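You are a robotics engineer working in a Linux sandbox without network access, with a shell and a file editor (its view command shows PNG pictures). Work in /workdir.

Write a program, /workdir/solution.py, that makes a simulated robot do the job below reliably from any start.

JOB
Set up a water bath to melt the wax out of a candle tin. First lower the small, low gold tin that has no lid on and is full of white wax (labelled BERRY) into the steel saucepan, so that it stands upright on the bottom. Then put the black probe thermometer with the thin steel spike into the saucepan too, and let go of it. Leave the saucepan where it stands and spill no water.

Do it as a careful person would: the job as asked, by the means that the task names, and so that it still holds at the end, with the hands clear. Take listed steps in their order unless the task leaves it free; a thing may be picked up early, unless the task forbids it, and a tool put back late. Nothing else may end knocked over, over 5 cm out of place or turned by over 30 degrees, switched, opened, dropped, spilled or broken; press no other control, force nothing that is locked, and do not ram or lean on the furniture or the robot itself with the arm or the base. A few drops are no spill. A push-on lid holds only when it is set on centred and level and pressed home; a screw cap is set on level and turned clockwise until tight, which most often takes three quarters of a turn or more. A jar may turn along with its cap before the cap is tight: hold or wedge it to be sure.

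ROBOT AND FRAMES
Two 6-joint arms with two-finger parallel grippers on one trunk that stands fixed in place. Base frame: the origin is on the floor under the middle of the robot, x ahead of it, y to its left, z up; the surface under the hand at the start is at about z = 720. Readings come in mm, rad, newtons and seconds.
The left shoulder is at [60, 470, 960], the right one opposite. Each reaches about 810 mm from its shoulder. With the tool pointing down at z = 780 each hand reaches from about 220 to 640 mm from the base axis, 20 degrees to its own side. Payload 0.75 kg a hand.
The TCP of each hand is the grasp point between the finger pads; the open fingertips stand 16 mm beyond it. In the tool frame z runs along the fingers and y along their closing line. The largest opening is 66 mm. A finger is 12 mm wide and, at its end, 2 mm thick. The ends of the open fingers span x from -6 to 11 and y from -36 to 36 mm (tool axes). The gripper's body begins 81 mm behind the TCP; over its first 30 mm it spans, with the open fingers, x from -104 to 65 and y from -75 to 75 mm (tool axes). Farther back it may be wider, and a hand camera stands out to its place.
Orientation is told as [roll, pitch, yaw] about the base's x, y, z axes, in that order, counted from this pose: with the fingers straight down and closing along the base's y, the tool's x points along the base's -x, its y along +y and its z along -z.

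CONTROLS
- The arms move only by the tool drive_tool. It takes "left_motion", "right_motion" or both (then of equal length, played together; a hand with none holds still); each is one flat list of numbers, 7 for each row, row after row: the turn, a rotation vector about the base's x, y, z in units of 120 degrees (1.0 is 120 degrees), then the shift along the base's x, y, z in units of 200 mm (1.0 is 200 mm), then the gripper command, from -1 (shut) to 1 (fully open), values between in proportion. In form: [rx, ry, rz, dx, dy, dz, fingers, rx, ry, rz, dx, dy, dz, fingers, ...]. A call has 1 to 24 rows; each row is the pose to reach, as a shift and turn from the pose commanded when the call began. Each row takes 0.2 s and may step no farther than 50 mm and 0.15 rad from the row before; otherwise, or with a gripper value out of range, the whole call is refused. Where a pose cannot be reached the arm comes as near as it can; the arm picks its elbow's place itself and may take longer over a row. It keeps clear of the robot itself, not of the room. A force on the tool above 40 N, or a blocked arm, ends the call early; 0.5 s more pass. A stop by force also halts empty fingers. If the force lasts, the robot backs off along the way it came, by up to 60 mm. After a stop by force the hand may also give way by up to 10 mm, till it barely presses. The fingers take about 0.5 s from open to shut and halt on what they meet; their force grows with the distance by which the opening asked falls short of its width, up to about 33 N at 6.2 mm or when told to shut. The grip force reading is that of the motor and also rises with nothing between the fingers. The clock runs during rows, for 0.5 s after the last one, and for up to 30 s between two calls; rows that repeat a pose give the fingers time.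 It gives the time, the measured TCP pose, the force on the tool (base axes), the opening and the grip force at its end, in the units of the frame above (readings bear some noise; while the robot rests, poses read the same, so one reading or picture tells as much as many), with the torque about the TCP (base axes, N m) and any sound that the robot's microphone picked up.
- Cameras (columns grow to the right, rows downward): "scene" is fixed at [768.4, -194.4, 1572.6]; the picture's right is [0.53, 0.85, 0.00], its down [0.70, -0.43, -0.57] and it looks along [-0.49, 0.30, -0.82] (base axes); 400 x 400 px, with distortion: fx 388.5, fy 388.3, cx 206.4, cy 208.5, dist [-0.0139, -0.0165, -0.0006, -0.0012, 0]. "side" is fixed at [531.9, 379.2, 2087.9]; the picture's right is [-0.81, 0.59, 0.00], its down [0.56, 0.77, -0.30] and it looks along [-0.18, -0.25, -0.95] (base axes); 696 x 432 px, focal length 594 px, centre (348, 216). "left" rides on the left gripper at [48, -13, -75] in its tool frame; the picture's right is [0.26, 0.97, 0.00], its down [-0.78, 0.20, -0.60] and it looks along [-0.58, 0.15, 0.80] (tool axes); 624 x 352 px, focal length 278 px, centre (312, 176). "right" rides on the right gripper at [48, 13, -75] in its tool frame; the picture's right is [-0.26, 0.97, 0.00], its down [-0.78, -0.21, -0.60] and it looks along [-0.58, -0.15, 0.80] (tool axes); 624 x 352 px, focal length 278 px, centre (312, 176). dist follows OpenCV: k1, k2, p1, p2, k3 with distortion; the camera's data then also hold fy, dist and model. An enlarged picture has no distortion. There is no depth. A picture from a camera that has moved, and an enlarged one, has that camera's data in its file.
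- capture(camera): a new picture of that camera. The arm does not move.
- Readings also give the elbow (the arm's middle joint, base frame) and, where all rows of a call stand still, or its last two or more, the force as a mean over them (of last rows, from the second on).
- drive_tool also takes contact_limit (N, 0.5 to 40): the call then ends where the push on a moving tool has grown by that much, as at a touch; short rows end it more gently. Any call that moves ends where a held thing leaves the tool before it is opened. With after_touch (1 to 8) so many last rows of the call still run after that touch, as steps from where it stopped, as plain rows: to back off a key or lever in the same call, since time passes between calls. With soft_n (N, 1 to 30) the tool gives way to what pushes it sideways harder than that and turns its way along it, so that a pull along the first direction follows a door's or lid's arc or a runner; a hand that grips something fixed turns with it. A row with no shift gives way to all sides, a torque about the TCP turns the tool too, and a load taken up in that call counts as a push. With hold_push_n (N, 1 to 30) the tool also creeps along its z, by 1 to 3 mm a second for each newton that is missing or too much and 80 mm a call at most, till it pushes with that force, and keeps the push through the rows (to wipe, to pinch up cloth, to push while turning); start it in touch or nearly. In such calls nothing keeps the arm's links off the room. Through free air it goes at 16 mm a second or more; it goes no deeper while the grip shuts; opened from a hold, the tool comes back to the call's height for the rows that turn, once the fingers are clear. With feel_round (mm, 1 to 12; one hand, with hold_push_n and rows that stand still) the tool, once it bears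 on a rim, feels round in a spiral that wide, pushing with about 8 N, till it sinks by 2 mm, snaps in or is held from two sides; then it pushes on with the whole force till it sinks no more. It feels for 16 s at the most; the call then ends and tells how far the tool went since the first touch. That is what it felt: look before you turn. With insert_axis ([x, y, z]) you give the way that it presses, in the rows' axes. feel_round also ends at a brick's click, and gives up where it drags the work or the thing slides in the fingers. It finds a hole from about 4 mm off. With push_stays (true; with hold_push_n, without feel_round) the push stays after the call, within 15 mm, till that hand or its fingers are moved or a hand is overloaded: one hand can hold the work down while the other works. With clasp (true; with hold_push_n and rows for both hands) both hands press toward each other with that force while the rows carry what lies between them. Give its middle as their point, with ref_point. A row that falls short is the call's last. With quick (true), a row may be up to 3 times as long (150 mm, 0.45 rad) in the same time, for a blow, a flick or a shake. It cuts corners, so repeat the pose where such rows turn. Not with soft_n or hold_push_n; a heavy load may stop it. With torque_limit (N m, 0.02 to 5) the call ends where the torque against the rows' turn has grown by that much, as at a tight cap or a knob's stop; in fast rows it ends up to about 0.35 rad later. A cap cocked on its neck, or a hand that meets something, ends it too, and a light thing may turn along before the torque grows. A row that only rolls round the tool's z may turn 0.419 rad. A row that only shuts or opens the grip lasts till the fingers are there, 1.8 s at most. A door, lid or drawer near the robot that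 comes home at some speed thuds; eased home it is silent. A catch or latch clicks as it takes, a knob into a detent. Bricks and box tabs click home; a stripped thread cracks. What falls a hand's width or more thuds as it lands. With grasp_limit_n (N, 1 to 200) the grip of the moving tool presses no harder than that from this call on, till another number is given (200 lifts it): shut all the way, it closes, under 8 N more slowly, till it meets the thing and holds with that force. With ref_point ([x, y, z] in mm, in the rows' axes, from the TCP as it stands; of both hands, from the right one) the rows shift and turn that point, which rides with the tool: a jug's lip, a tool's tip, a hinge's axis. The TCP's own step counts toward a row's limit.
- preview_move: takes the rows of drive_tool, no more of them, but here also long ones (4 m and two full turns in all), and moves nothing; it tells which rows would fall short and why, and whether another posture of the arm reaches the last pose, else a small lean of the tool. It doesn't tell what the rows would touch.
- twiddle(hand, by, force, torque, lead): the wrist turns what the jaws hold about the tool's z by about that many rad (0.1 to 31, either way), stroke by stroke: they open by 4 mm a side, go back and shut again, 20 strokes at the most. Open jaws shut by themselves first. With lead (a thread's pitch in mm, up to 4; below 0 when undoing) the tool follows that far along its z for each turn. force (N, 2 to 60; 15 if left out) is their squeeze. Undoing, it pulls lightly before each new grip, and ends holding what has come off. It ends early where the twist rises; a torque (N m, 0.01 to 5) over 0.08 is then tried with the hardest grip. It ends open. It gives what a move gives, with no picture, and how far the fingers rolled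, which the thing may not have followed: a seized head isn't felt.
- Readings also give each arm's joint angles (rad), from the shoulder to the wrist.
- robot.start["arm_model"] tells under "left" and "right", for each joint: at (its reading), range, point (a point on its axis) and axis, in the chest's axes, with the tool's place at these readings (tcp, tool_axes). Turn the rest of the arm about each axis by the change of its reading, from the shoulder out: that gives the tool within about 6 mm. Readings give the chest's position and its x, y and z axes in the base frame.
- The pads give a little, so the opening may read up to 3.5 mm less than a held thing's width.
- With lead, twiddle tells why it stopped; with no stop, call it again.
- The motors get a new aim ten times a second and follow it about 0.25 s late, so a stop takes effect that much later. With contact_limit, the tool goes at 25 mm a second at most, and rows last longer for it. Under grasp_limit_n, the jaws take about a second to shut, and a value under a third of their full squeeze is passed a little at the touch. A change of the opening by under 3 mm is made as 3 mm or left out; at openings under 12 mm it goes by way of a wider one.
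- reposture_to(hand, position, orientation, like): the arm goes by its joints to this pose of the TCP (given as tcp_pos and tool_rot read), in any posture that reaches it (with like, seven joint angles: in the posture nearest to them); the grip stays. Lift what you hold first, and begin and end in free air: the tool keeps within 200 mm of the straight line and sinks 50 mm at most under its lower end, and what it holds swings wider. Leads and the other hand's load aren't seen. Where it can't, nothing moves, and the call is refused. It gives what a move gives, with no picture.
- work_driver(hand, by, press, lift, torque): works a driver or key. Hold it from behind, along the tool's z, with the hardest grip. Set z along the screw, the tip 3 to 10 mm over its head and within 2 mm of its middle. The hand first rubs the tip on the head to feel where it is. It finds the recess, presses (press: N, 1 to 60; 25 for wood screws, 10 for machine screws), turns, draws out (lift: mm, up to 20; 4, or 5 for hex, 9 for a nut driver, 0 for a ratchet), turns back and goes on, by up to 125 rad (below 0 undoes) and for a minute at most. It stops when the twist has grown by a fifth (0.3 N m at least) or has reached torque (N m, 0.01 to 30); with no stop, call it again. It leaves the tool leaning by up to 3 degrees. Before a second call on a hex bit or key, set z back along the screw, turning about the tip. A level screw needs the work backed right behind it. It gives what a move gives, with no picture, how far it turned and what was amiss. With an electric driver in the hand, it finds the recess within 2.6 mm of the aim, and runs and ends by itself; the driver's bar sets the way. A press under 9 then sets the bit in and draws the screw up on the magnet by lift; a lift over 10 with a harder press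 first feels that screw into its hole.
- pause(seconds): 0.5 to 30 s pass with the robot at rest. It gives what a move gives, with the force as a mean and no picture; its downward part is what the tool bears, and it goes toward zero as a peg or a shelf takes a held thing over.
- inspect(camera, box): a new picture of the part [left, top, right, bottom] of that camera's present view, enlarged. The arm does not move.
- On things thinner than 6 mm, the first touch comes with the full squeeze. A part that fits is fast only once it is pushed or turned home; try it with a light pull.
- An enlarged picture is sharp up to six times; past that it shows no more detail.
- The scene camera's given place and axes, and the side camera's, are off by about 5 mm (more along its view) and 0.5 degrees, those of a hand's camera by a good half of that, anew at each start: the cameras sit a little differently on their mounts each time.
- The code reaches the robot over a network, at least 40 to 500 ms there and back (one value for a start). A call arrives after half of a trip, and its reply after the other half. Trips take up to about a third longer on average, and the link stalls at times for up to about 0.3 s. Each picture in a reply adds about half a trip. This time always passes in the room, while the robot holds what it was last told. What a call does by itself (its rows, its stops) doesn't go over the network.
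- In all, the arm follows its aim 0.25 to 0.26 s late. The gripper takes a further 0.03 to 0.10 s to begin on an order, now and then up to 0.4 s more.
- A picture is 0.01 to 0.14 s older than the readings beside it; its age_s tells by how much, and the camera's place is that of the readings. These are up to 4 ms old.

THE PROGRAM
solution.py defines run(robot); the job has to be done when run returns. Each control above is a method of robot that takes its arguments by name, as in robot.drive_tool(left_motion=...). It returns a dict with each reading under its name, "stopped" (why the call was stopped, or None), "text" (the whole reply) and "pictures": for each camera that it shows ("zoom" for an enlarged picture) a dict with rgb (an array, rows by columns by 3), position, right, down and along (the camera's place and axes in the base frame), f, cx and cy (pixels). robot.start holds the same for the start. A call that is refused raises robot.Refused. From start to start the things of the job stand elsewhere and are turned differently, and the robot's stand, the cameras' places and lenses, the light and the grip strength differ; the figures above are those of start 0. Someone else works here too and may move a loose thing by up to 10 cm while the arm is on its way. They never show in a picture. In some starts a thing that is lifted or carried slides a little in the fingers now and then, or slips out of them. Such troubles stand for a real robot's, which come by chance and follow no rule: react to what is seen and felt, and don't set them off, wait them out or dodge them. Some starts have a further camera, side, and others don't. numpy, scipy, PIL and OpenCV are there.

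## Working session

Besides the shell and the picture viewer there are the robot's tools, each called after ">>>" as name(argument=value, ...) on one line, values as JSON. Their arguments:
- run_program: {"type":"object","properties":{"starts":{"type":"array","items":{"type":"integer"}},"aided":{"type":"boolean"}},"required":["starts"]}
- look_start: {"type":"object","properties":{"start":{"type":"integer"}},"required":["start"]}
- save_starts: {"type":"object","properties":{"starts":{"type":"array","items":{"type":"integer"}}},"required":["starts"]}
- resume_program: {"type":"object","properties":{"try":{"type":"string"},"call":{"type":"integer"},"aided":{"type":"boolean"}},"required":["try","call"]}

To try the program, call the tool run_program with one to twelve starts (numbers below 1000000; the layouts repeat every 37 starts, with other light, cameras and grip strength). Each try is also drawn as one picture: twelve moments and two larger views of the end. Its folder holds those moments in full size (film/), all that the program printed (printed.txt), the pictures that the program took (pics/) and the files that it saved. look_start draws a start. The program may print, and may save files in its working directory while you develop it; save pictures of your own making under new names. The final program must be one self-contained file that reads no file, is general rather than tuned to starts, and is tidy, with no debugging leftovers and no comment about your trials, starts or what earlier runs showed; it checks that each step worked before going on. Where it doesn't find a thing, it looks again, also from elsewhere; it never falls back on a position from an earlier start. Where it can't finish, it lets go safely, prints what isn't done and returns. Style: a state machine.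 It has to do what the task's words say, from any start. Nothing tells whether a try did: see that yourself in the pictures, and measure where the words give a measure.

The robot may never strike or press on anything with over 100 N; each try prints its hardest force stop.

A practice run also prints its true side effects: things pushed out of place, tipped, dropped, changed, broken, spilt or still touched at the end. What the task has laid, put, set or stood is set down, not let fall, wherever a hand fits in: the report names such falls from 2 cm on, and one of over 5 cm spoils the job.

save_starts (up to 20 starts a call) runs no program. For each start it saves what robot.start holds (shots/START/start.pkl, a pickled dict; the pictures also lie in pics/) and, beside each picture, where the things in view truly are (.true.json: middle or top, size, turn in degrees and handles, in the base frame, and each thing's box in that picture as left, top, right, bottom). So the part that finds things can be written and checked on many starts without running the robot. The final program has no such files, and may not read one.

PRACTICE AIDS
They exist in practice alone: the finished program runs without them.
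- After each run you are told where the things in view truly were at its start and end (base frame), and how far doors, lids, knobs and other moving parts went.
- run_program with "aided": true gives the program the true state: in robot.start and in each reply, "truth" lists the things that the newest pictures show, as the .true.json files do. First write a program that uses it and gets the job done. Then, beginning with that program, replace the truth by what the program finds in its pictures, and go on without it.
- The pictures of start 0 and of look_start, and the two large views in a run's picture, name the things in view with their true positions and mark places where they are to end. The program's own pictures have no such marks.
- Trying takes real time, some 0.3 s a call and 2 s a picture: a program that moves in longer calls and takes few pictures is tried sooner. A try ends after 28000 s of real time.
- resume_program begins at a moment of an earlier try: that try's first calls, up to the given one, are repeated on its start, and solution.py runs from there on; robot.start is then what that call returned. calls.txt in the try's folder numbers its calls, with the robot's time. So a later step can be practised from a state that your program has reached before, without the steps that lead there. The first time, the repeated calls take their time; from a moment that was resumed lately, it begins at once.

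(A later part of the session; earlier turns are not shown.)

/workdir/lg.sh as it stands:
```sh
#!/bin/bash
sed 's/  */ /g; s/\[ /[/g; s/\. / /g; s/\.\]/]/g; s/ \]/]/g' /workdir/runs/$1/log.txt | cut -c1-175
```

```bash
cd /workdir && ls && cp -r src src_v12 2>/dev/null; ./lg.sh 043_start183 | tail -80
```

```text
__pycache__
dev.py
devlib.py
dg.sh
e1.py
e10.py
e11.py
e12.py
e13.py
e14.py
e15.py
e16.py
e17.py
e18.py
e19.py
e2.py
e20.py
e21.py
e3.py
e4.py
e5.py
e6.py
e7.py
e8.py
e9.py
edit.py
ev.sh
final_v1.py
final_v2.py
final_v3.py
final_v4.py
final_v5.py
handles.pkl
lg.sh
lib0.py
mk.sh
mont.py
p0.py
pics
res.py
runs
shots
slides.py
solution.py
src
src_v1
src_v10
src_v11
src_v2
src_v3
src_v4
src_v5
src_v6
src_v7
src_v8
src_v9
start0
t1.py
t2.py
t3.py
t4.py
t5.py
t6.py
t7.py
t8.py
t9.py
tools_list.py
u1.py
u10.py
u11.py
u12.py
u13.py
u14.py
u15.py
u16.py
u17.py
u18.py
u19.py
u2.py
u20.py
u21.py
u22.py
u23.py
u24.py
u25.py
u26.py
u27.py
u28.py
u29.py
u3.py
u30.py
u31.py
u32.py
u33.py
u34.py
u35.py
u4.py
u5.py
u6.py
u7.py
u8.py
u9.py
v
w1.py
w2.py
w3.py
w4.py
w5.py
w6.py
w7.py
wax.pkl
x1.py
x2.py
x3.py
x4.py
x5.py
x6.py
x7.py
x8.py
x9.py
y1.py
y2.py
y3.py
y4.py
 r t350 cmd [-1.4 1.3 -22.8] [-1.3 1.1 0.3] got [-0.7 1 -23.7] [-1.4 0.9 0.6] at [418.3 -143.1 829.8] F [-14 -13 2] op 50.0 
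 fit o039 therm ok sup 0.74 seen 1.00 [353 -153.4 712] d [-0.7 -3.3 -3.7] n [0 0] yaw -165
 fit o039 therm ok sup 0.77 seen 1.00 [352.8 -153.2 710.9] d [-0.9 -3.1 -4.9] n [0 0] yaw -165
 fit o039 therm ok sup 0.78 seen 1.00 [352.8 -153.5 712.9] d [-4.9 2.6 -2.9] n [0 0] yaw -165
 r t353 cmd [-40.4 -10.4 -35.7] [0.2 -0 -1.1] got [-42.4 -12.2 -50.1] [-1.3 1.3 -1] at [375.9 -155.3 779.7] F [16 13 -8] op 50.0 
 r t354 cmd [2 1.8 14.4] [1.4 -1.1 -0] got [1 3.9 14.3] [1.5 -0.9 -0] at [376.9 -151.4 794] F [14 14 -6] op 50.0 
 fit o040 therm ok sup 0.70 seen 1.00 [353 -150.3 714] d [0 3.1 2] n [-0.1 -0] yaw -164
 fit o040 therm ok sup 0.73 seen 0.98 [353.5 -149.9 712.9] d [0.5 3.5 0.8] n [-0.8 -0.2] yaw -165
 fit o040 therm ok sup 0.74 seen 0.99 [353.2 -150.2 714] d [0.2 -2.8 2] n [-0 -0] yaw -164
 r t357 cmd [-11.1 0.9 -28.6] [-0.1 -0.2 0.5] got [-4.3 3.9 -12.4] [1.3 -1.6 -0.2] at [372.6 -147.5 781.6] F [5 4 3] op 50.0 
 r t358 cmd [-6.8 -3 -16.2] [-1.4 1.5 0.6] got [-7.4 -2.3 -12.6] [-1 1 0.8] at [365.2 -149.8 769] F [2 1 5] op 50.0 
 r t359 cmd [0.6 -0.7 -3.6] [-0.4 0.5 -0.1] got [-2.7 -2.1 -6.3] [-0.6 0.8 0.1] at [362.5 -151.9 762.7] F [-11 -9 4] op 50.0 
 fit o041 therm ok sup 0.77 seen 0.95 [365.1 -149.4 726.1] d [12.1 0.9 12] n [-4.6 -1.2] yaw -166
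 fit o041 therm ok sup 0.78 seen 0.94 [365.3 -149.4 726.2] d [12.3 0.9 12.2] n [-4.6 -1.2] yaw -166
 fit o041 therm ok sup 0.68 seen 1.00 [353.5 -149.3 714.9] d [4.5 -1 0.9] n [0 0] yaw -164
 r t362 cmd [5.8 1.7 -7.6] [0.3 -0.3 -1.4] got [4 0.5 -6.7] [-0.2 -0 -0.9] at [366.5 -151.4 756] F [-11 -9 6] op 50.0 
 r t362 cmd [-0 -0 -3] [0 0 0] got [0.8 0.3 -3.3] [-0 0 -0.1] at [367.3 -151.1 752.7] F [-11 -9 6] op 50.0 
 r t363 cmd [-0 -0 -3] [0 0 0] got [0.5 0.3 -3.2] [0 -0.1 -0.2] at [367.8 -150.8 749.5] F [-8 -7 6] op 50.0 
 r t364 cmd [-0 -0 -1.9] [0 0 0] got [-0.5 -0.3 -1.8] [-0 0.1 0.1] at [367.3 -151.1 747.7] F [-9 -9 5] op 50.0 
 fit o042 therm ok sup 0.73 seen 1.00 [353.3 -150.2 715.6] d [-11.1 -0.6 -10.4] n [0 0] yaw -164
 fit o042 therm ok sup 0.76 seen 1.00 [352.5 -150.7 716.2] d [-11.9 -1 -9.8] n [0 0] yaw -164
 fit o042 therm ok sup 0.74 seen 1.00 [353.4 -150.3 715.8] d [-11 -0.7 -10.2] n [0 0] yaw -164
 r t367 cmd [4.6 4.8 13.9] [1.3 -1.2 0] got [1.7 1.9 0.1] [0.3 -0.3 -0.2] at [369 -149.2 747.8] F [-5 -4 -3] op 50.0 
 r t369 cmd [32.5 -0.6 85.3] [-0.5 0.5 0.1] got [33.4 1.9 79] [-0.5 1.1 0.3] at [402.4 -147.3 826.8] F [-1 0 -7] op 50.0 
== plan t369 right thermometer cost 8.0 src [353.3 -150.2 715.6] hold [-0.9 0.9 21.6] [-4.9 -21 -0.9] place [352.2 -20.6 794.3] 120 skew [3.5 -0.7 0]
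== approach t369 right thermometer cost 8.1 src [353.3 -150.2 715.6] hold [-6.5 0.9 18.7] [-32.6 7.7 175.9] place [352.2 -20.6 794.3] 120 skew [3.5 -0.7 0]
 r t370 cmd [0 0 58.2] [0 0 0] got [1.4 0.5 55.1] [-0.2 0.1 -0.1] at [403.8 -146.8 881.9] F [1 1 -8] op 50.0 
 r t375 cmd [-21.3 -6 2.5] [-50.4 -10 -136.1] got [-18.9 -5.9 6.5] [-59.6 -8 -132.3] at [384.9 -152.7 888.4] F [14 13 -3] op 50.0 
 r t377 cmd [-4.8 -1.4 0.6] [-11.1 -2.3 -31.1] got [-5.6 -0.7 0.8] [-13.3 -1.6 -29.9] at [379.3 -153.4 889.2] F [16 14 -3] op 50.0 
 r t378 cmd [-1.6 -0.8 -43.6] [3.8 -4.5 -1.7] got [-3.2 -2.1 -41.8] [3.4 -4.5 -2.5] at [376.1 -155.5 847.4] F [15 14 -4] op 50.0 
 fit o043 therm ok sup 0.82 seen 0.75 [355.4 -149.6 711.2] d [2.1 0.7 -4.4] n [0 0] yaw -165
 r t379 cmd [9.6 7.4 -57] [0.3 0.1 -0.2] got [8.3 7.5 -41.9] [1.6 -1.2 -0.4] at [384.4 -148 805.5] F [-13 -10 5] op 50.0 
 r t380 cmd [1.3 -0.1 -15.1] [-1.3 1.4 0.1] got [3.1 0.9 -14.7] [-0.7 1.1 0.2] at [387.5 -147.1 790.8] F [-15 -11 3] op 50.0 
 fit o044 therm ok sup 0.56 seen 0.75 [355.9 -151.6 715.1] d [0.5 -2 3.9] n [-1.1 -0.3] yaw -164
 fit o044 therm ok sup 0.79 seen 0.66 [355.9 -151.7 714.7] d [0.5 -2.1 3.5] n [-0.7 -0.2] yaw -164
 fit o044 therm ok sup 0.79 seen 0.66 [355.9 -151.7 714.6] d [-1.5 -0.1 3.3] n [-0.5 -0.2] yaw -164
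 r t383 cmd [-13.5 -3.4 -27.6] [-0.6 0.2 0.2] got [-10.5 -2.8 -23.5] [-0.4 0.1 -0.1] at [377 -149.9 767.3] F [2 2 4] op 50.0 
 r t384 cmd [-3 -0.6 -4.1] [-0.2 0.2 0.4] got [-2.9 -0.9 -4.5] [-0.2 0.2 0.1] at [374.1 -150.8 762.8] F [3 1 5] op 50.0 
 fit o045 therm ok sup 0.59 seen 0.77 [355.6 -150.9 716] d [-0.2 0.9 1.3] n [-1 -0.3] yaw -164
 fit o045 therm ok sup 0.83 seen 0.68 [355.6 -151 715.8] d [-0.2 0.8 1] n [-0.8 -0.2] yaw -164
 r t386 cmd [-9.2 0.8 -20.9] [0 -0.1 0.7] got [-7.7 0.8 -21.3] [-0.1 -0.3 0.9] at [366.4 -150 741.5] F [3 2 4] op 50.0 
 r t386 cmd [-0 -0 -3] [0 0 0] got [-1 -0.5 -4.6] [-0.2 0.2 0.1] at [365.4 -150.5 736.9] F [0 -2 6] op 50.0 
 r t387 cmd [-0 -0 -2.4] [0 0 0] got [-0.1 -0.3 -2.1] [-0 0.1 0] at [365.3 -150.8 734.8] F [-2 -2 8] op 50.2 
 fit o046 therm ok sup 0.59 seen 0.77 [355.8 -150.6 716.9] d [0.4 0.4 1.1] n [0 0] yaw -164
 fit o046 therm ok sup 0.88 seen 0.68 [356 -150.6 716.6] d [0.5 0.4 0.9] n [0 0] yaw -164
== grasp t387 right thermometer cost 8.1 src [356 -150.6 716.6] hold [-6.5 0.9 18.7] [-32.6 7.7 175.9] place [352.2 -20.6 794.3] 120 skew [3.5 -0.7 0]
 r t389 cmd [0 0 0] [0 0 0] got [-0.1 -0.7 -0.7] [0.1 0.1 0.3] at [365.2 -151.5 734.1] F [-2 -3 7] op 20.2 
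 r t390 cmd [0 0 35] [0 0 0] got [-5.9 -3.8 15] [-1.1 1.7 0.4] at [359.3 -155.3 749.1] F [8 7 -10] op 20.2 
 r t391 cmd [5.9 3.8 20] [1.1 -1.7 -0.3] got [5 3.4 19.1] [0.7 -1.4 -0.7] at [364.3 -151.9 768.2] F [6 5 -10] op 20.2 
 fit o047 therm ok sup 0.83 seen 0.52 [355.1 -153.5 751.4] d [-0.6 0.1 0.8] n [-0.9 0] yaw -166
 fit o047 therm ok sup 0.83 seen 0.52 [355.1 -153.5 751.4] d [-0.6 0.1 3.6] n [-1 0] yaw -166
 fit o047 therm ok sup 0.83 seen 0.52 [355.1 -153.4 751.4] d [-0.5 0.1 0.8] n [-1.4 -0.2] yaw -166
== bring t391 right thermometer cost 8.1 src [356 -150.6 716.6] hold [-9.6 0.9 16.6] [34.8 -6.8 -175.8] place [352.2 -20.6 794.3] 120 skew [3.5 -0.7 0]
 r t393 cmd [0 0 116.8] [0 0 0] got [3.5 3.4 117.6] [-0.2 0.3 0.3] at [367.8 -148.5 885.8] F [0 1 -8] op 20.2 
 r t397 cmd [-6.4 110.1 29.7] [-8.5 -32.8 -72] got [-3.2 111.7 47.1] [-12.2 -32.4 -72] at [364.6 -36.8 932.9] F [-10 -20 -3] op 20.1 
 fit o048 therm ok sup 0.89 seen 0.52 [365.9 -37.1 913.8] d [-0.1 -0 0] n [-16.4 26.7] yaw 120
 fit o048 therm ok sup 0.89 seen 0.52 [365.9 -37.2 913.7] d [-0.1 -0.1 2.7] n [-16.4 26.7] yaw 120
 fit o048 therm ok sup 0.87 seen 0.52 [366 -37.2 913.8] d [-0.1 -0.1 0] n [-16.7 27.1] yaw 120
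 fit o048 sauce ok sup 1.00 seen 0.09 [334.9 42.6 716.8] d [-1.6 -3.9 -1.2] n [0.1 -0] yaw 102
== set_down t397 right thermometer cost 8.1 src [356 -150.6 716.6] hold [-9.6 0.8 16.5] [35.2 -6.9 -175.8] place [352.2 -20.6 794.3] 120 skew [3.5 -0.7 0]
 r t400 cmd [-13 15.7 -109.4] [2.8 2.1 -0.7] got [-11.8 15.3 -106.6] [2.9 1.9 -1] at [352.8 -21.5 826.3] F [2 2 5] op 20.2 
 fit o049 therm ok sup 0.76 seen 0.52 [353.9 -21.1 806.4] d [0.4 -0.2 -0.8] n [-14.3 24.3] yaw 120
 fit o049 therm ok sup 0.76 seen 0.52 [353.9 -21.1 806.3] d [0.4 -0.2 1.9] n [-14.3 24.3] yaw 120
 fit o049 therm ok sup 0.78 seen 0.52 [353.9 -21.2 806.2] d [0.5 -0.3 -0.9] n [-14.6 24.9] yaw 120
 r t402 cmd [-0 -0 -3] [0 0 0] got [-0.5 0.4 -3.4] [-0 0.1 -0] at [352.3 -21.1 822.9] F [0 -2 4] op 20.2 
 r t402 cmd [-0 -0 -3] [0 0 0] got [-0.2 0.4 -2.6] [0.1 -0.1 0.1] at [352.1 -20.7 820.3] F [1 2 4] op 20.2 
 r t403 cmd [-0 -0 -1.5] [0 0 0] got [0 0 -1.2] [0 0 0] at [352.1 -20.7 819.1] F [1 2 6] op 20.2 
== release t403 right thermometer cost 8.1 src [356 -150.6 716.6] hold [-9.6 1 17.5] [34.9 -6.9 -175.9] place [352.2 -20.6 794.3] 120 skew [3.5 -0.7 0]
 r t404 cmd [0 0 0] [0 0 0] got [0.2 -0.3 -1] [-0 0 -0.5] at [352.3 -21 818.1] F [-1 -4 4] op 29.2 
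 r t405 cmd [2.4 3.7 16.8] [1.5 -1 0] got [0.1 -0.8 0] [-0.3 -0.1 -0] at [352.4 -21.8 818.1] F [0 -2 -4] op 29.2 
 r t407 cmd [-9.1 5.4 69.3] [0.4 0 0] got [-7.8 6.1 58.3] [-0.4 0.6 -0.1] at [344.6 -15.7 876.4] F [2 2 -9] op 29.2 
 r t408 cmd [-1.3 -0.7 11] [0.7 -0.5 0.1] got [-1.2 2.1 12.8] [1 -0.6 0.2] at [343.4 -13.6 889.2] F [9 16 -3] op 29.2 
== check_pan t408 right thermometer cost 8.1 src [356 -150.6 716.6] hold [-9.6 1 17.5] [34.9 -6.9 -175.9] place [352.2 -20.6 794.3] 120 skew [3.5 -0.7 0]
 r t410 cmd [-80.7 57.6 31.1] [5.1 1.8 45.7] got [-77.1 57.6 31.9] [7.6 2.4 44.9] at [266.3 44 921.1] F [9 21 0] op 66.0 
 fit o050 sauce ok sup 0.87 seen 0.80 [340.5 52.7 718.9] d [3.9 6.2 0.9] n [-0.1 0.4] yaw 102
 fit o050 candl ok sup 0.81 seen 1.00 [354.1 62.3 724.3] d [0.6 0.7 -0.5] n [-2 -1.7] yaw -0
 fit o050 therm ok sup 0.42 seen 1.00 [358.2 -7.9 788.2] d [1.6 4.8 -11.7] n [-14.4 24.4] yaw 119
 fit o050 therm ok sup 0.42 seen 1.00 [358.2 -8.1 787.9] d [0.4 -1.6 -4.6] n [-13 25] yaw 119
== finish t410 right [] cost 8.1 src [356 -150.6 716.6] hold [-9.6 1 17.5] [34.9 -6.9 -175.9] place [352.2 -20.6 794.3] 120 skew [3.8 -1 0]
 r t416 cmd [33.8 -514 108.9] [-11.1 6.3 13.9] got [31.5 -509.4 130.8] [-5.9 2.1 15] at [297.8 -465.4 1051.9] F [-1 1 -7] op 66.0 
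```

```bash
cd /workdir && cat mk.sh && wc -l src/* && cat src/e_job.py
```

```text
#!/bin/bash
cd /workdir; if [ "$1" = final ]; then cat src/[a-y]_*.py > solution.py; else cat src/[a-z]_*.py > solution.py; fi
if [ "$1" = drop ]; then sed -i "s/DROP = None/DROP = \"$2\"/" solution.py; fi
python3 -m py_compile solution.py && wc -l solution.py
  113 src/a_base.py
  517 src/b_vision.py
  216 src/c_arm.py
  316 src/d_plan.py
  480 src/e_job.py
   65 src/z_dev.py
 1707 total
# ---------------------------------------------------------------- the job

GRIPPED_OPENING = {Tin: (48.0, 62.0), Probe: (12.0, 26.0)}
MOST_SLIDE = {Tin: 10.0, Probe: 4.0}
HEADROOM = {Tin: 16.0, Probe: 35.0}              # under the stand or the pan's handle
# The stages of an approach: the hand's height over its grip, how exactly it goes there,
# and how far from where it was expected the thing may then be seen.
STAGES = {Tin: ((110, 8, 35), (72, 5, 20), (40, 2.5, 20), (21, 2.5, 8), (3, 2.5, 8)),
          Probe: ((110, 8, 35), (65, 5, 20), (32, 2.5, 20), (8, 2.5, 8))}
LOOKOUTS = [np.array([x, side * y, TABLE]) for side in (-1, 1)
            for x, y in ((330, 330), (510, 330), (510, 110), (330, 110))]
MOST_STEPS, MOST_STOPS, MOST_SWEEPS, MOST_DOUBTS, MOST_STROKES = 180, 8, 3, 4, 5


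class Job:
    """The state machine. Each state is a method that returns the next one, or None at the end."""

    def __init__(self, robot):
        self.robot, self.readings = robot, dict(robot.start)
        self.arms = [Arm(robot, name, self.readings) for name in ("left", "right")]
        self.fixed_cameras = [name for name in ("scene", "side") if name in robot.start["pictures"]]
        self.overviews = {}              # the fixed cameras' latest views
        self.world = World()
        self.where = self.world.where
        self.to_do = [Tin, Probe]
        self.carry = None
        self.pan_seen_by = None
        self.misses = []                 # things, and places where a hand's camera did not find them
        self.sweeps = 0
        self.strokes = 0                 # tries at raking the thermometer away from the pan
        self.doubts = 0                  # how often a thing was put back as a precaution

    @property
    def thing(self):
        return self.to_do[0]

    @property
    def arm(self):
        return self.carry.arm

    @property
    def missing(self):
        return [thing for thing in [Pan] + self.to_do if thing not in self.where]

    def run(self):
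        state, steps = self.survey, 0
        try:
            while state and steps < MOST_STEPS and sum(arm.stops for arm in self.arms) < MOST_STOPS:
                state, steps = state(), steps + 1
        except self.robot.Refused as refusal:
            print("A call was refused:", refusal)
        self.finish()

    def finish(self):
        """Set down whatever is held, clear the hands and tell how things stand."""
        if self.to_do and self.carry and self.holding():
            self.put_back()
            self.let_go()
        for arm in self.arms:
            arm.park()
        if self.to_do:
            print("Not done: not seen to be in the saucepan:", ", ".join(thing.name for thing in self.to_do))
        else:
            print("Done: the tin stands in the saucepan and the thermometer leans in it.")

    # ---- seeing

    def fixed_view(self, camera):
        reply = self.robot.capture(camera=camera)
        self.readings.update(reply)
        return View(reply["pictures"][camera], hidden=[solid for arm in self.arms for solid in arm.solids()])

    def find_with_fixed(self, camera, view, thing):
        """Rough places in the whole view, each tested in an enlarged picture.
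        One where a hand has missed the thing comes last, and after two misses it is left out."""
        def misses_at(pose):
            return sum(what is thing and np.linalg.norm((pose.at - at)[:2]) < 25 for what, at in self.misses)

        height, width = view.channels.shape[:2]
        for rough in sorted(thing.candidates(view, MAP_MIDDLE, 330, 5), key=misses_at):
            outline = view.project(rough.points(drum(thing.size, 2 * thing.middle)))
            box = np.clip([outline.min(0), outline.max(0)], 0, [width, height]).astype(int)
            if np.min(box[1] - box[0]) < 16 or misses_at(rough) > 1:
                continue
            reply = self.robot.inspect(camera=camera, box=box.ravel().tolist())
            zoom = View(reply["pictures"]["zoom"], hidden=self.world.handle_solids())
            fit = locate(zoom, thing, rough.at, 20, thing.spread(0, 0), 1)
            if fit:
                return fit.pose
        return None

    def note_find(self, thing, pose, view):
        """The pan counts as found once its handle is plain to see, or the hands' cameras have looked for it too."""
        if thing is Pan:
            others = [other for other in self.overviews.values() if other is not view]
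            pose = Pan.with_handle([view] + others, pose, -np.inf if self.sweeps else 0.35)
        if pose:
            self.where[thing] = pose

    def find_with_hand(self, arm, view, thing, near, learn=True, following=False):
        """The thing as this hand's camera sees it near the given pose, or None.
        One that the camera is following is taken to be still there while it is hidden."""
        if thing.is_aloft(near):
            return self.find_leaning(view, near)
        if following and view.share_in_view(near.points(thing.edges(near.local(view.camera.at))[:, :3])) < 0.3:
            return near
        spread = thing.spread(10, arm.skew_doubt if learn else 0)
        fit = best_fit(view, thing, [near], spread, 0.05 if thing is Pan or following else 0.25, 0.16 * following)
        if thing is Probe and (fit is None or fit.support < 0.8):
            fit = better(fit, best_fit(view, thing, thing.variants(near), spread))
        if fit is None or fit.support < 0.8:
            fit = better(fit, locate(view, thing, near.at, 110, spread))
        if fit is None:
            return None
        if fit.seen < (0.18 if thing is Pan else 0.25):      # enough to tell that it is still there, but no more
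            return near
        pose = fit.pose
        if learn and fit.seen > 0.5 and fit.support > thing.least_support and fit.look is not ProbeRolled:
            error = np.cross(UP, pose.axes[:, 2])
            if thing is Probe:
                error = pose.axes[:, 1] * (error @ pose.axes[:, 1])
            pose = arm.learn_tilt(pose, error)
            view.camera = arm.tool @ arm.mount
        pose = thing.levelled(pose)
        return pose if thing is Probe else Pose(pose.at, near.axes)

    def look_down(self, arm, target, distance, away=0.0, hidden=()):
        """Bring this hand's camera over target, turned by about away; its view, or None."""
        goal = arm.vantage(target, distance, lean_and_yaw(arm.tool.axes)[1] + away)
        if goal is None:
            return None
        self.make_way(arm)
        arm.asked_opening = FULL_OPENING
        return arm.look(hidden) if arm.travel(goal, CROSSING_HEIGHT, 6) else None

    def find_leaning(self, view, guess):
        """The thermometer where it leans on the pan's rim (or only seems to, and lies beside it), or None."""
        pan, spread = self.where[Pan], [6, 6, 5, 0, 0.05, 0.08]
        fit = guess and best_fit(view, ProbeLeaning, ProbeLeaning.variants(guess), spread, slack=0.06)
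        if not fit or fit.support < 0.7:
            starts = [pose for poses in leaning_families(pan) for pose in ProbeLeaning.likeliest(view, poses, 3)]
            fit = better(fit, best_fit(view, ProbeLeaning, starts, spread, least_seen=0.8))
        if fit is None or self.world.in_pan(Probe, fit.pose):
            return fit and fit.pose
        flat = locate(view, Probe, np.append(fit.pose.at[:2], pan.at[2]), 90, Probe.spread(10, 0.03))
        if flat and flat.support > fit.support:
            return Probe.levelled(flat.pose)
        return fit.pose if fit.support > Probe.least_support else None

    def find_tin_in_pan(self, view):
        """The tin if it stands upright on the pan's bottom, or None."""
        bottom = self.where[Pan].at + PAN_FLOOR * UP
        fit = locate(view, Tin, bottom, 60, Tin.spread(5, 0.03), 3)
        if fit is None or abs(fit.pose.at[2] - bottom[2]) > 10 or fit.pose.axes[2, 2] < np.cos(8 * DEG):
            return None
        return Tin.levelled(fit.pose) if self.world.in_pan(Tin, fit.pose) else None

    def look_into_pan(self, arm, things):
        """Note the places of the pan and of these things in it, looking from other sides too if need be.
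        Gives what was not seen."""
        unseen = [Pan] + things
        for away in (0.0, 1.0, -2.0):
            view = self.look_down(arm, self.where[Pan].at + PAN_RIM * UP, 120, away)
            pan = view and self.find_with_hand(arm, view, Pan, self.where[Pan])
            if pan:
                self.world.shift_pan(pan)
                self.pan_seen_by = arm
                poses = {thing: self.find_tin_in_pan(view) if thing is Tin
                         else self.find_leaning(view, self.where.get(Probe)) for thing in unseen if thing is not Pan}
                self.where.update({thing: pose for thing, pose in poses.items() if pose})
                unseen = [thing for thing, pose in poses.items() if not pose]
            if not unseen:
                break
        return unseen

    def forget(self, things):
        for thing in things:
            self.where.pop(thing, None)
            if thing is Pan:
                self.pan_seen_by = None

    def note_miss(self, thing):
        self.misses.append((thing, self.where[thing].at))
        self.forget([thing])

    def look_again(self):
        """The state in which to look for a thing that is no longer under the hand."""
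        near_pan = self.world.from_pan(self.arm.tool.at) < PAN_OUTER + (25 if self.thing is Tin else 150)
        return self.recover if near_pan else self.search

    def holding(self):
        low, high = GRIPPED_OPENING[self.thing]
        return self.arm.asked_opening == 0 and low < self.arm.opening < high

    def check_hold(self, view):
        """Note how the thing now sits in the fingers and blank it out of the view. False if it was not seen."""
        held = self.arm.tool @ self.carry.hold.inverse()
        look = ProbeAloft if self.thing is Probe else Tin
        spread = [4, 1.5, 3, 0, 0.08, 0.02] if self.thing is Probe else [4, 4, 4, 0.06, 0.06, 0]
        slid = [held.shifted(-share * MOST_SLIDE[self.thing] * UP) for share in (0.7, 1.5)]
        swung = [held @ Pose(np.zeros(3), turn(angle * ACROSS)) for angle in (-0.4, -0.2, 0.2, 0.4)]
        fit = best_fit(view, look, [held], spread)
        for starts in (slid, swung):
            fit = better(fit, best_fit(view, look, starts, spread))
        if fit:
            held = fit.pose
            self.carry.hold = held.inverse() @ self.arm.tool
        for solid in self.thing.solids(3.0):
            view.hide(held.points(solid))
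        return fit is not None

    # ---- moving

    def nearest_arm(self, point):
        return min(self.arms, key=lambda arm: np.linalg.norm(point - arm.shoulder))

    def make_way(self, arm):
        for other in self.arms:
            if other is not arm:
                other.park()

    def above_place(self):
        """The hand's pose before it lowers its load. A spike enters the pan well short of the far wall."""
        carry = self.carry
        if not carry.into_pan:
            return (carry.place @ carry.hold).shifted(35 * UP)
        short = yawed(carry.place.yaw) @ AHEAD * (20 if self.thing is Probe else 0)
        return (carry.place @ carry.hold).shifted((PAN_RIM + 15) * UP - short)

    def touch_down(self):
        """Sink till the thing is felt to rest or, if it may not be pressed, to just short of its place."""
        arm, carry = self.arm, self.carry
        above = arm.tool.at[2] - (carry.place @ carry.hold).at[2]
        return arm.sink(above + 18 if carry.may_press else above - 5) or not carry.may_press

    def let_go(self):
        self.where[self.thing] = self.arm.tool @ self.carry.hold.inverse()
        self.arm.fingers(NARROW_OPENING[self.thing])
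        self.arm.back_off(70)

    # ---- states

    def survey(self):
        """Find whatever is not known, with the fixed cameras."""
        self.overviews = {camera: self.fixed_view(camera) for camera in self.fixed_cameras}
        for camera, view in self.overviews.items():
            for thing in self.missing:
                pose = self.find_with_fixed(camera, view, thing)
                if pose:
                    self.note_find(thing, pose, view)
        if self.missing:
            return self.search
        if self.world.room is None or self.misses:
            self.world.map_table(self.overviews.values())
        return self.plan

    def search(self):
        """Clear the fixed cameras' view; if that was done, go over the table with the hands' cameras."""
        if any([arm.park() for arm in self.arms]):
            return self.survey
        self.sweeps += 1
        if self.sweeps > MOST_SWEEPS:
            return None
        for target in LOOKOUTS:
            arm = self.nearest_arm(target)
            view = self.look_down(arm, target, 165, hidden=self.world.handle_solids())
            for thing in self.missing if view else ():
                fit = locate(view, thing, target, 170, thing.spread(10, arm.skew_doubt), 3)
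                if fit:
                    self.note_find(thing, thing.levelled(fit.pose), view)
            if not self.missing:
                return self.survey
        self.misses.clear()
        return self.recover if self.missing[0] is self.thing else self.search

    def plan(self):
        """Choose the next carry: which arm, which hold and which place."""
        if self.missing:
            return self.survey
        if self.world.in_pan(self.thing, self.where[self.thing]):
            return self.check_pan
        carry = self.world.plan(self.thing, self.arms)
        if carry is None and self.thing is Probe and self.strokes < MOST_STROKES:
            return self.rake
        if carry is None:
            self.forget([self.thing])
            return self.search
        self.carry = carry
        self.make_way(carry.arm)
        return self.view_pan if carry.into_pan and self.pan_seen_by is not carry.arm else self.approach

    def view_pan(self):
        """The hand that is to fill the pan sees it first, while nothing in the fingers hides it."""
        if Pan in self.look_into_pan(self.arm, [] if self.thing is Tin else [Tin]):
            self.note_miss(Pan)
        return self.plan

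    def rake(self):
        """No hand fits around the thermometer. If the pan is in the way, draw it out with the fingertips."""
        self.strokes += 1
        stroke = self.world.plan_rake(self.arms)
        if stroke:
            arm = stroke.arm
            view = self.look_down(arm, stroke.source.at, 140, hidden=self.world.handle_solids())
            pan, seen = (view and self.find_with_hand(arm, view, thing, self.where[thing]) for thing in (Pan, Probe))
            if pan and seen:
                self.world.shift_pan(pan)
                self.where[Probe] = seen
            stroke = pan and seen and self.world.plan_rake([arm])
        if stroke:
            start, arm.asked_opening = stroke.source @ stroke.hold, 0.0
            above, near = (start.shifted(-height * start.axes[:, 2]) for height in (65, 8))
            if arm.travel(above, CROSSING_HEIGHT, 5) and arm.descend(near, 3):
                arm.sink(arm.tool.at[2] - start.at[2] + 4)
                arm.glide(arm.tool.shifted(stroke.place.at - stroke.source.at), 12)
            arm.back_off(70)
            arm.fingers(FULL_OPENING)
        self.forget([Probe])
        return self.search

    def approach(self):
        """Come down on the thing in stages, looking at each, till the open fingers stand around it."""
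        arm, carry, thing = self.arm, self.carry, self.thing
        arm.asked_opening = approach_opening(thing, carry.source)
        for stage, (height, within, leeway) in enumerate(STAGES[thing]):
            grip = carry.source @ carry.hold
            goal = grip.shifted(-height * grip.axes[:, 2])
            if stage == 0:
                arrived = arm.travel(goal.shifted(25 * goal.axes[:, 0]), CROSSING_HEIGHT, within)
            else:
                arrived = arm.descend(goal, within)
            if arrived and height < 10:
                arm.sink(arm.tool.at[2] - grip.at[2] + 3 * thing.is_aloft(carry.source))
            view = arm.look(self.world.handle_solids())
            seen = self.find_with_hand(arm, view, thing, carry.source, learn=stage in (1, 2), following=stage > 0)
            if seen is None:
                self.note_miss(thing)
                break
            moved = np.linalg.norm((seen.at - carry.source.at)[:2]) + 40 * abs(wrap(seen.yaw - carry.source.yaw))
            self.where[thing] = carry.source = seen
            carry.may_press = carry.may_press or thing is Tin or Probe.shows_buttons(view, seen)
            if moved > leeway or not arrived:
                break
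        else:
            return self.grasp
        self.world.setbacks.append((arm, grip))
        arm.back_off(max(100 - height, 0))
        return self.plan if seen else self.look_again()

    def grasp(self):
        """Shut the fingers, which centres the thing between them, lift it a little and see that it sits deep."""
        arm, carry, planned = self.arm, self.carry, self.carry.hold
        arm.fingers(0.0)
        if not self.holding():
            self.world.setbacks.append((arm, arm.tool))
            return self.lost
        self.sweeps = 0
        hold = carry.source.inverse() @ arm.tool
        carry.hold = hold.shifted(-hold.axes[:, 1] * ((hold.at - planned.at) @ hold.axes[:, 1]))
        way_out = self.world.way_out(arm, self.thing, carry.hold)
        arm.move(arm.tool.shifted((HEADROOM[self.thing] if way_out.any() else 35) * UP), step=15)
        arm.move(arm.tool.shifted(way_out), 6, step=20)
        carry.source = carry.source.shifted(way_out)
        seen = self.check_hold(arm.look())
        if not self.holding():
            return self.lost
        firm = seen and (planned.at - carry.hold.at) @ planned.axes[:, 2] < MOST_SLIDE[self.thing]
        if firm or self.doubts >= MOST_DOUBTS:
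            return self.bring
        self.doubts += 1
        return self.put_back

    def bring(self):
        """Carry the thing to just above its place, as low as is safe, and check hold and pan from there."""
        arm, carry, thing = self.arm, self.carry, self.thing
        carry.tries += 1
        if carry.into_pan:
            carry.place = self.world.best_place_in_pan(arm, thing, carry.hold)
        elif abs(carry.source.at[2] - TABLE) < 15:
            carry.place = Pose(np.append(carry.place.at[:2], carry.source.at[2]), carry.place.axes)
        if carry.place is None or carry.tries > 3:
            return self.put_back
        goal = self.above_place()
        arrived = arm.travel(goal, self.world.crossing_height(arm, goal, thing, carry.hold), 30)
        view = arm.look()
        if not self.holding():
            return self.lost
        self.check_hold(view)
        if not arrived:
            return self.bring
        pan = self.find_with_hand(arm, view, Pan, self.where[Pan]) if carry.into_pan else None
        if pan:
            shift = self.world.shift_pan(pan)
            carry.place = carry.place.shifted(shift)
            return self.set_down if np.linalg.norm(shift) < 25 else self.bring
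        if carry.into_pan and self.doubts < MOST_DOUBTS:
            self.doubts, self.pan_seen_by = self.doubts + 2, None
            return self.put_back
        return self.set_down

    def set_down(self):
        """Lower the thing, making up for any slide in the fingers, till it rests."""
        arm, carry, outline = self.arm, self.carry, body_points(self.thing)
        if carry.into_pan and np.linalg.norm((self.above_place().at - arm.tool.at)[:2]) > 12:
            arm.move(self.above_place(), 20)
        for _ in range(3):
            goal = carry.place @ carry.hold
            arrived = arm.descend(goal.shifted(10 * UP), 2.5)
            view = arm.look()
            if not self.holding():
                return self.release if arm.miss(goal)[0] < 15 else self.lost
            self.check_hold(view)
            astray = (arm.tool @ carry.hold.inverse()).points(outline) - carry.place.points(outline)
            in_line = np.abs(astray - astray[:, 2].mean() * UP).max() < 7
            if in_line or not arrived:
                break
        resting = not arrived and in_line and astray[:, 2].mean() < 5
        if resting or (arrived and self.touch_down()) or not self.holding():
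            return self.release
        arm.move(arm.tool.raised_to(CROSSING_HEIGHT + 20))
        return self.bring

    def put_back(self):
        """Set the thing down where it was taken, to begin afresh."""
        arm, carry = self.arm, self.carry
        carry.place, carry.into_pan = carry.source, False
        goal = (carry.place @ carry.hold).shifted(12 * UP)
        if arm.miss(goal)[0] > 45:
            arm.travel(goal.shifted(25 * UP), CROSSING_HEIGHT + 20)
        if not self.holding():
            return self.lost
        if arm.descend(goal, 3):
            self.touch_down()
        return self.release

    def release(self):
        self.let_go()
        if self.carry.into_pan:
            return self.check_pan
        arm, thing = self.arm, self.thing
        seen = self.find_with_hand(arm, arm.look(), thing, thing.levelled(self.where.pop(thing)), learn=False)
        if seen:
            self.where[thing] = seen
        return self.plan

    def lost(self):
        """The fingers are empty: the thing has slipped out, or was missed."""
        arm = self.arm
        print(f"The {self.thing.name} is not in the fingers; looking for it again.")
        arm.fingers(NARROW_OPENING[self.thing])
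        arm.move(arm.tool.raised_to(CROSSING_HEIGHT))
        self.forget([self.thing])
        return self.look_again()

    def recover(self):
        """See whether the thing has fallen into or against the pan."""
        unseen = self.look_into_pan(self.pan_seen_by or self.nearest_arm(self.where[Pan].at), [self.thing])
        self.forget(unseen)
        return self.search if unseen else self.plan

    def check_pan(self):
        """A step counts as done only when the pan is seen to hold all that it should by now."""
        expected = [Tin] if self.thing is Tin else [Tin, Probe]
        unseen = self.look_into_pan(self.pan_seen_by or self.nearest_arm(self.where[Pan].at), expected)
        if self.thing in unseen:
            self.forget({Pan, self.thing} & set(unseen))
            return self.search
        if not self.world.in_pan(self.thing, self.where[self.thing]):
            return self.plan
        if self.thing is Probe:
            self.to_do = unseen
            return None
        self.to_do.remove(Tin)
        return self.plan


def run(robot):
    Job(robot).run()
```

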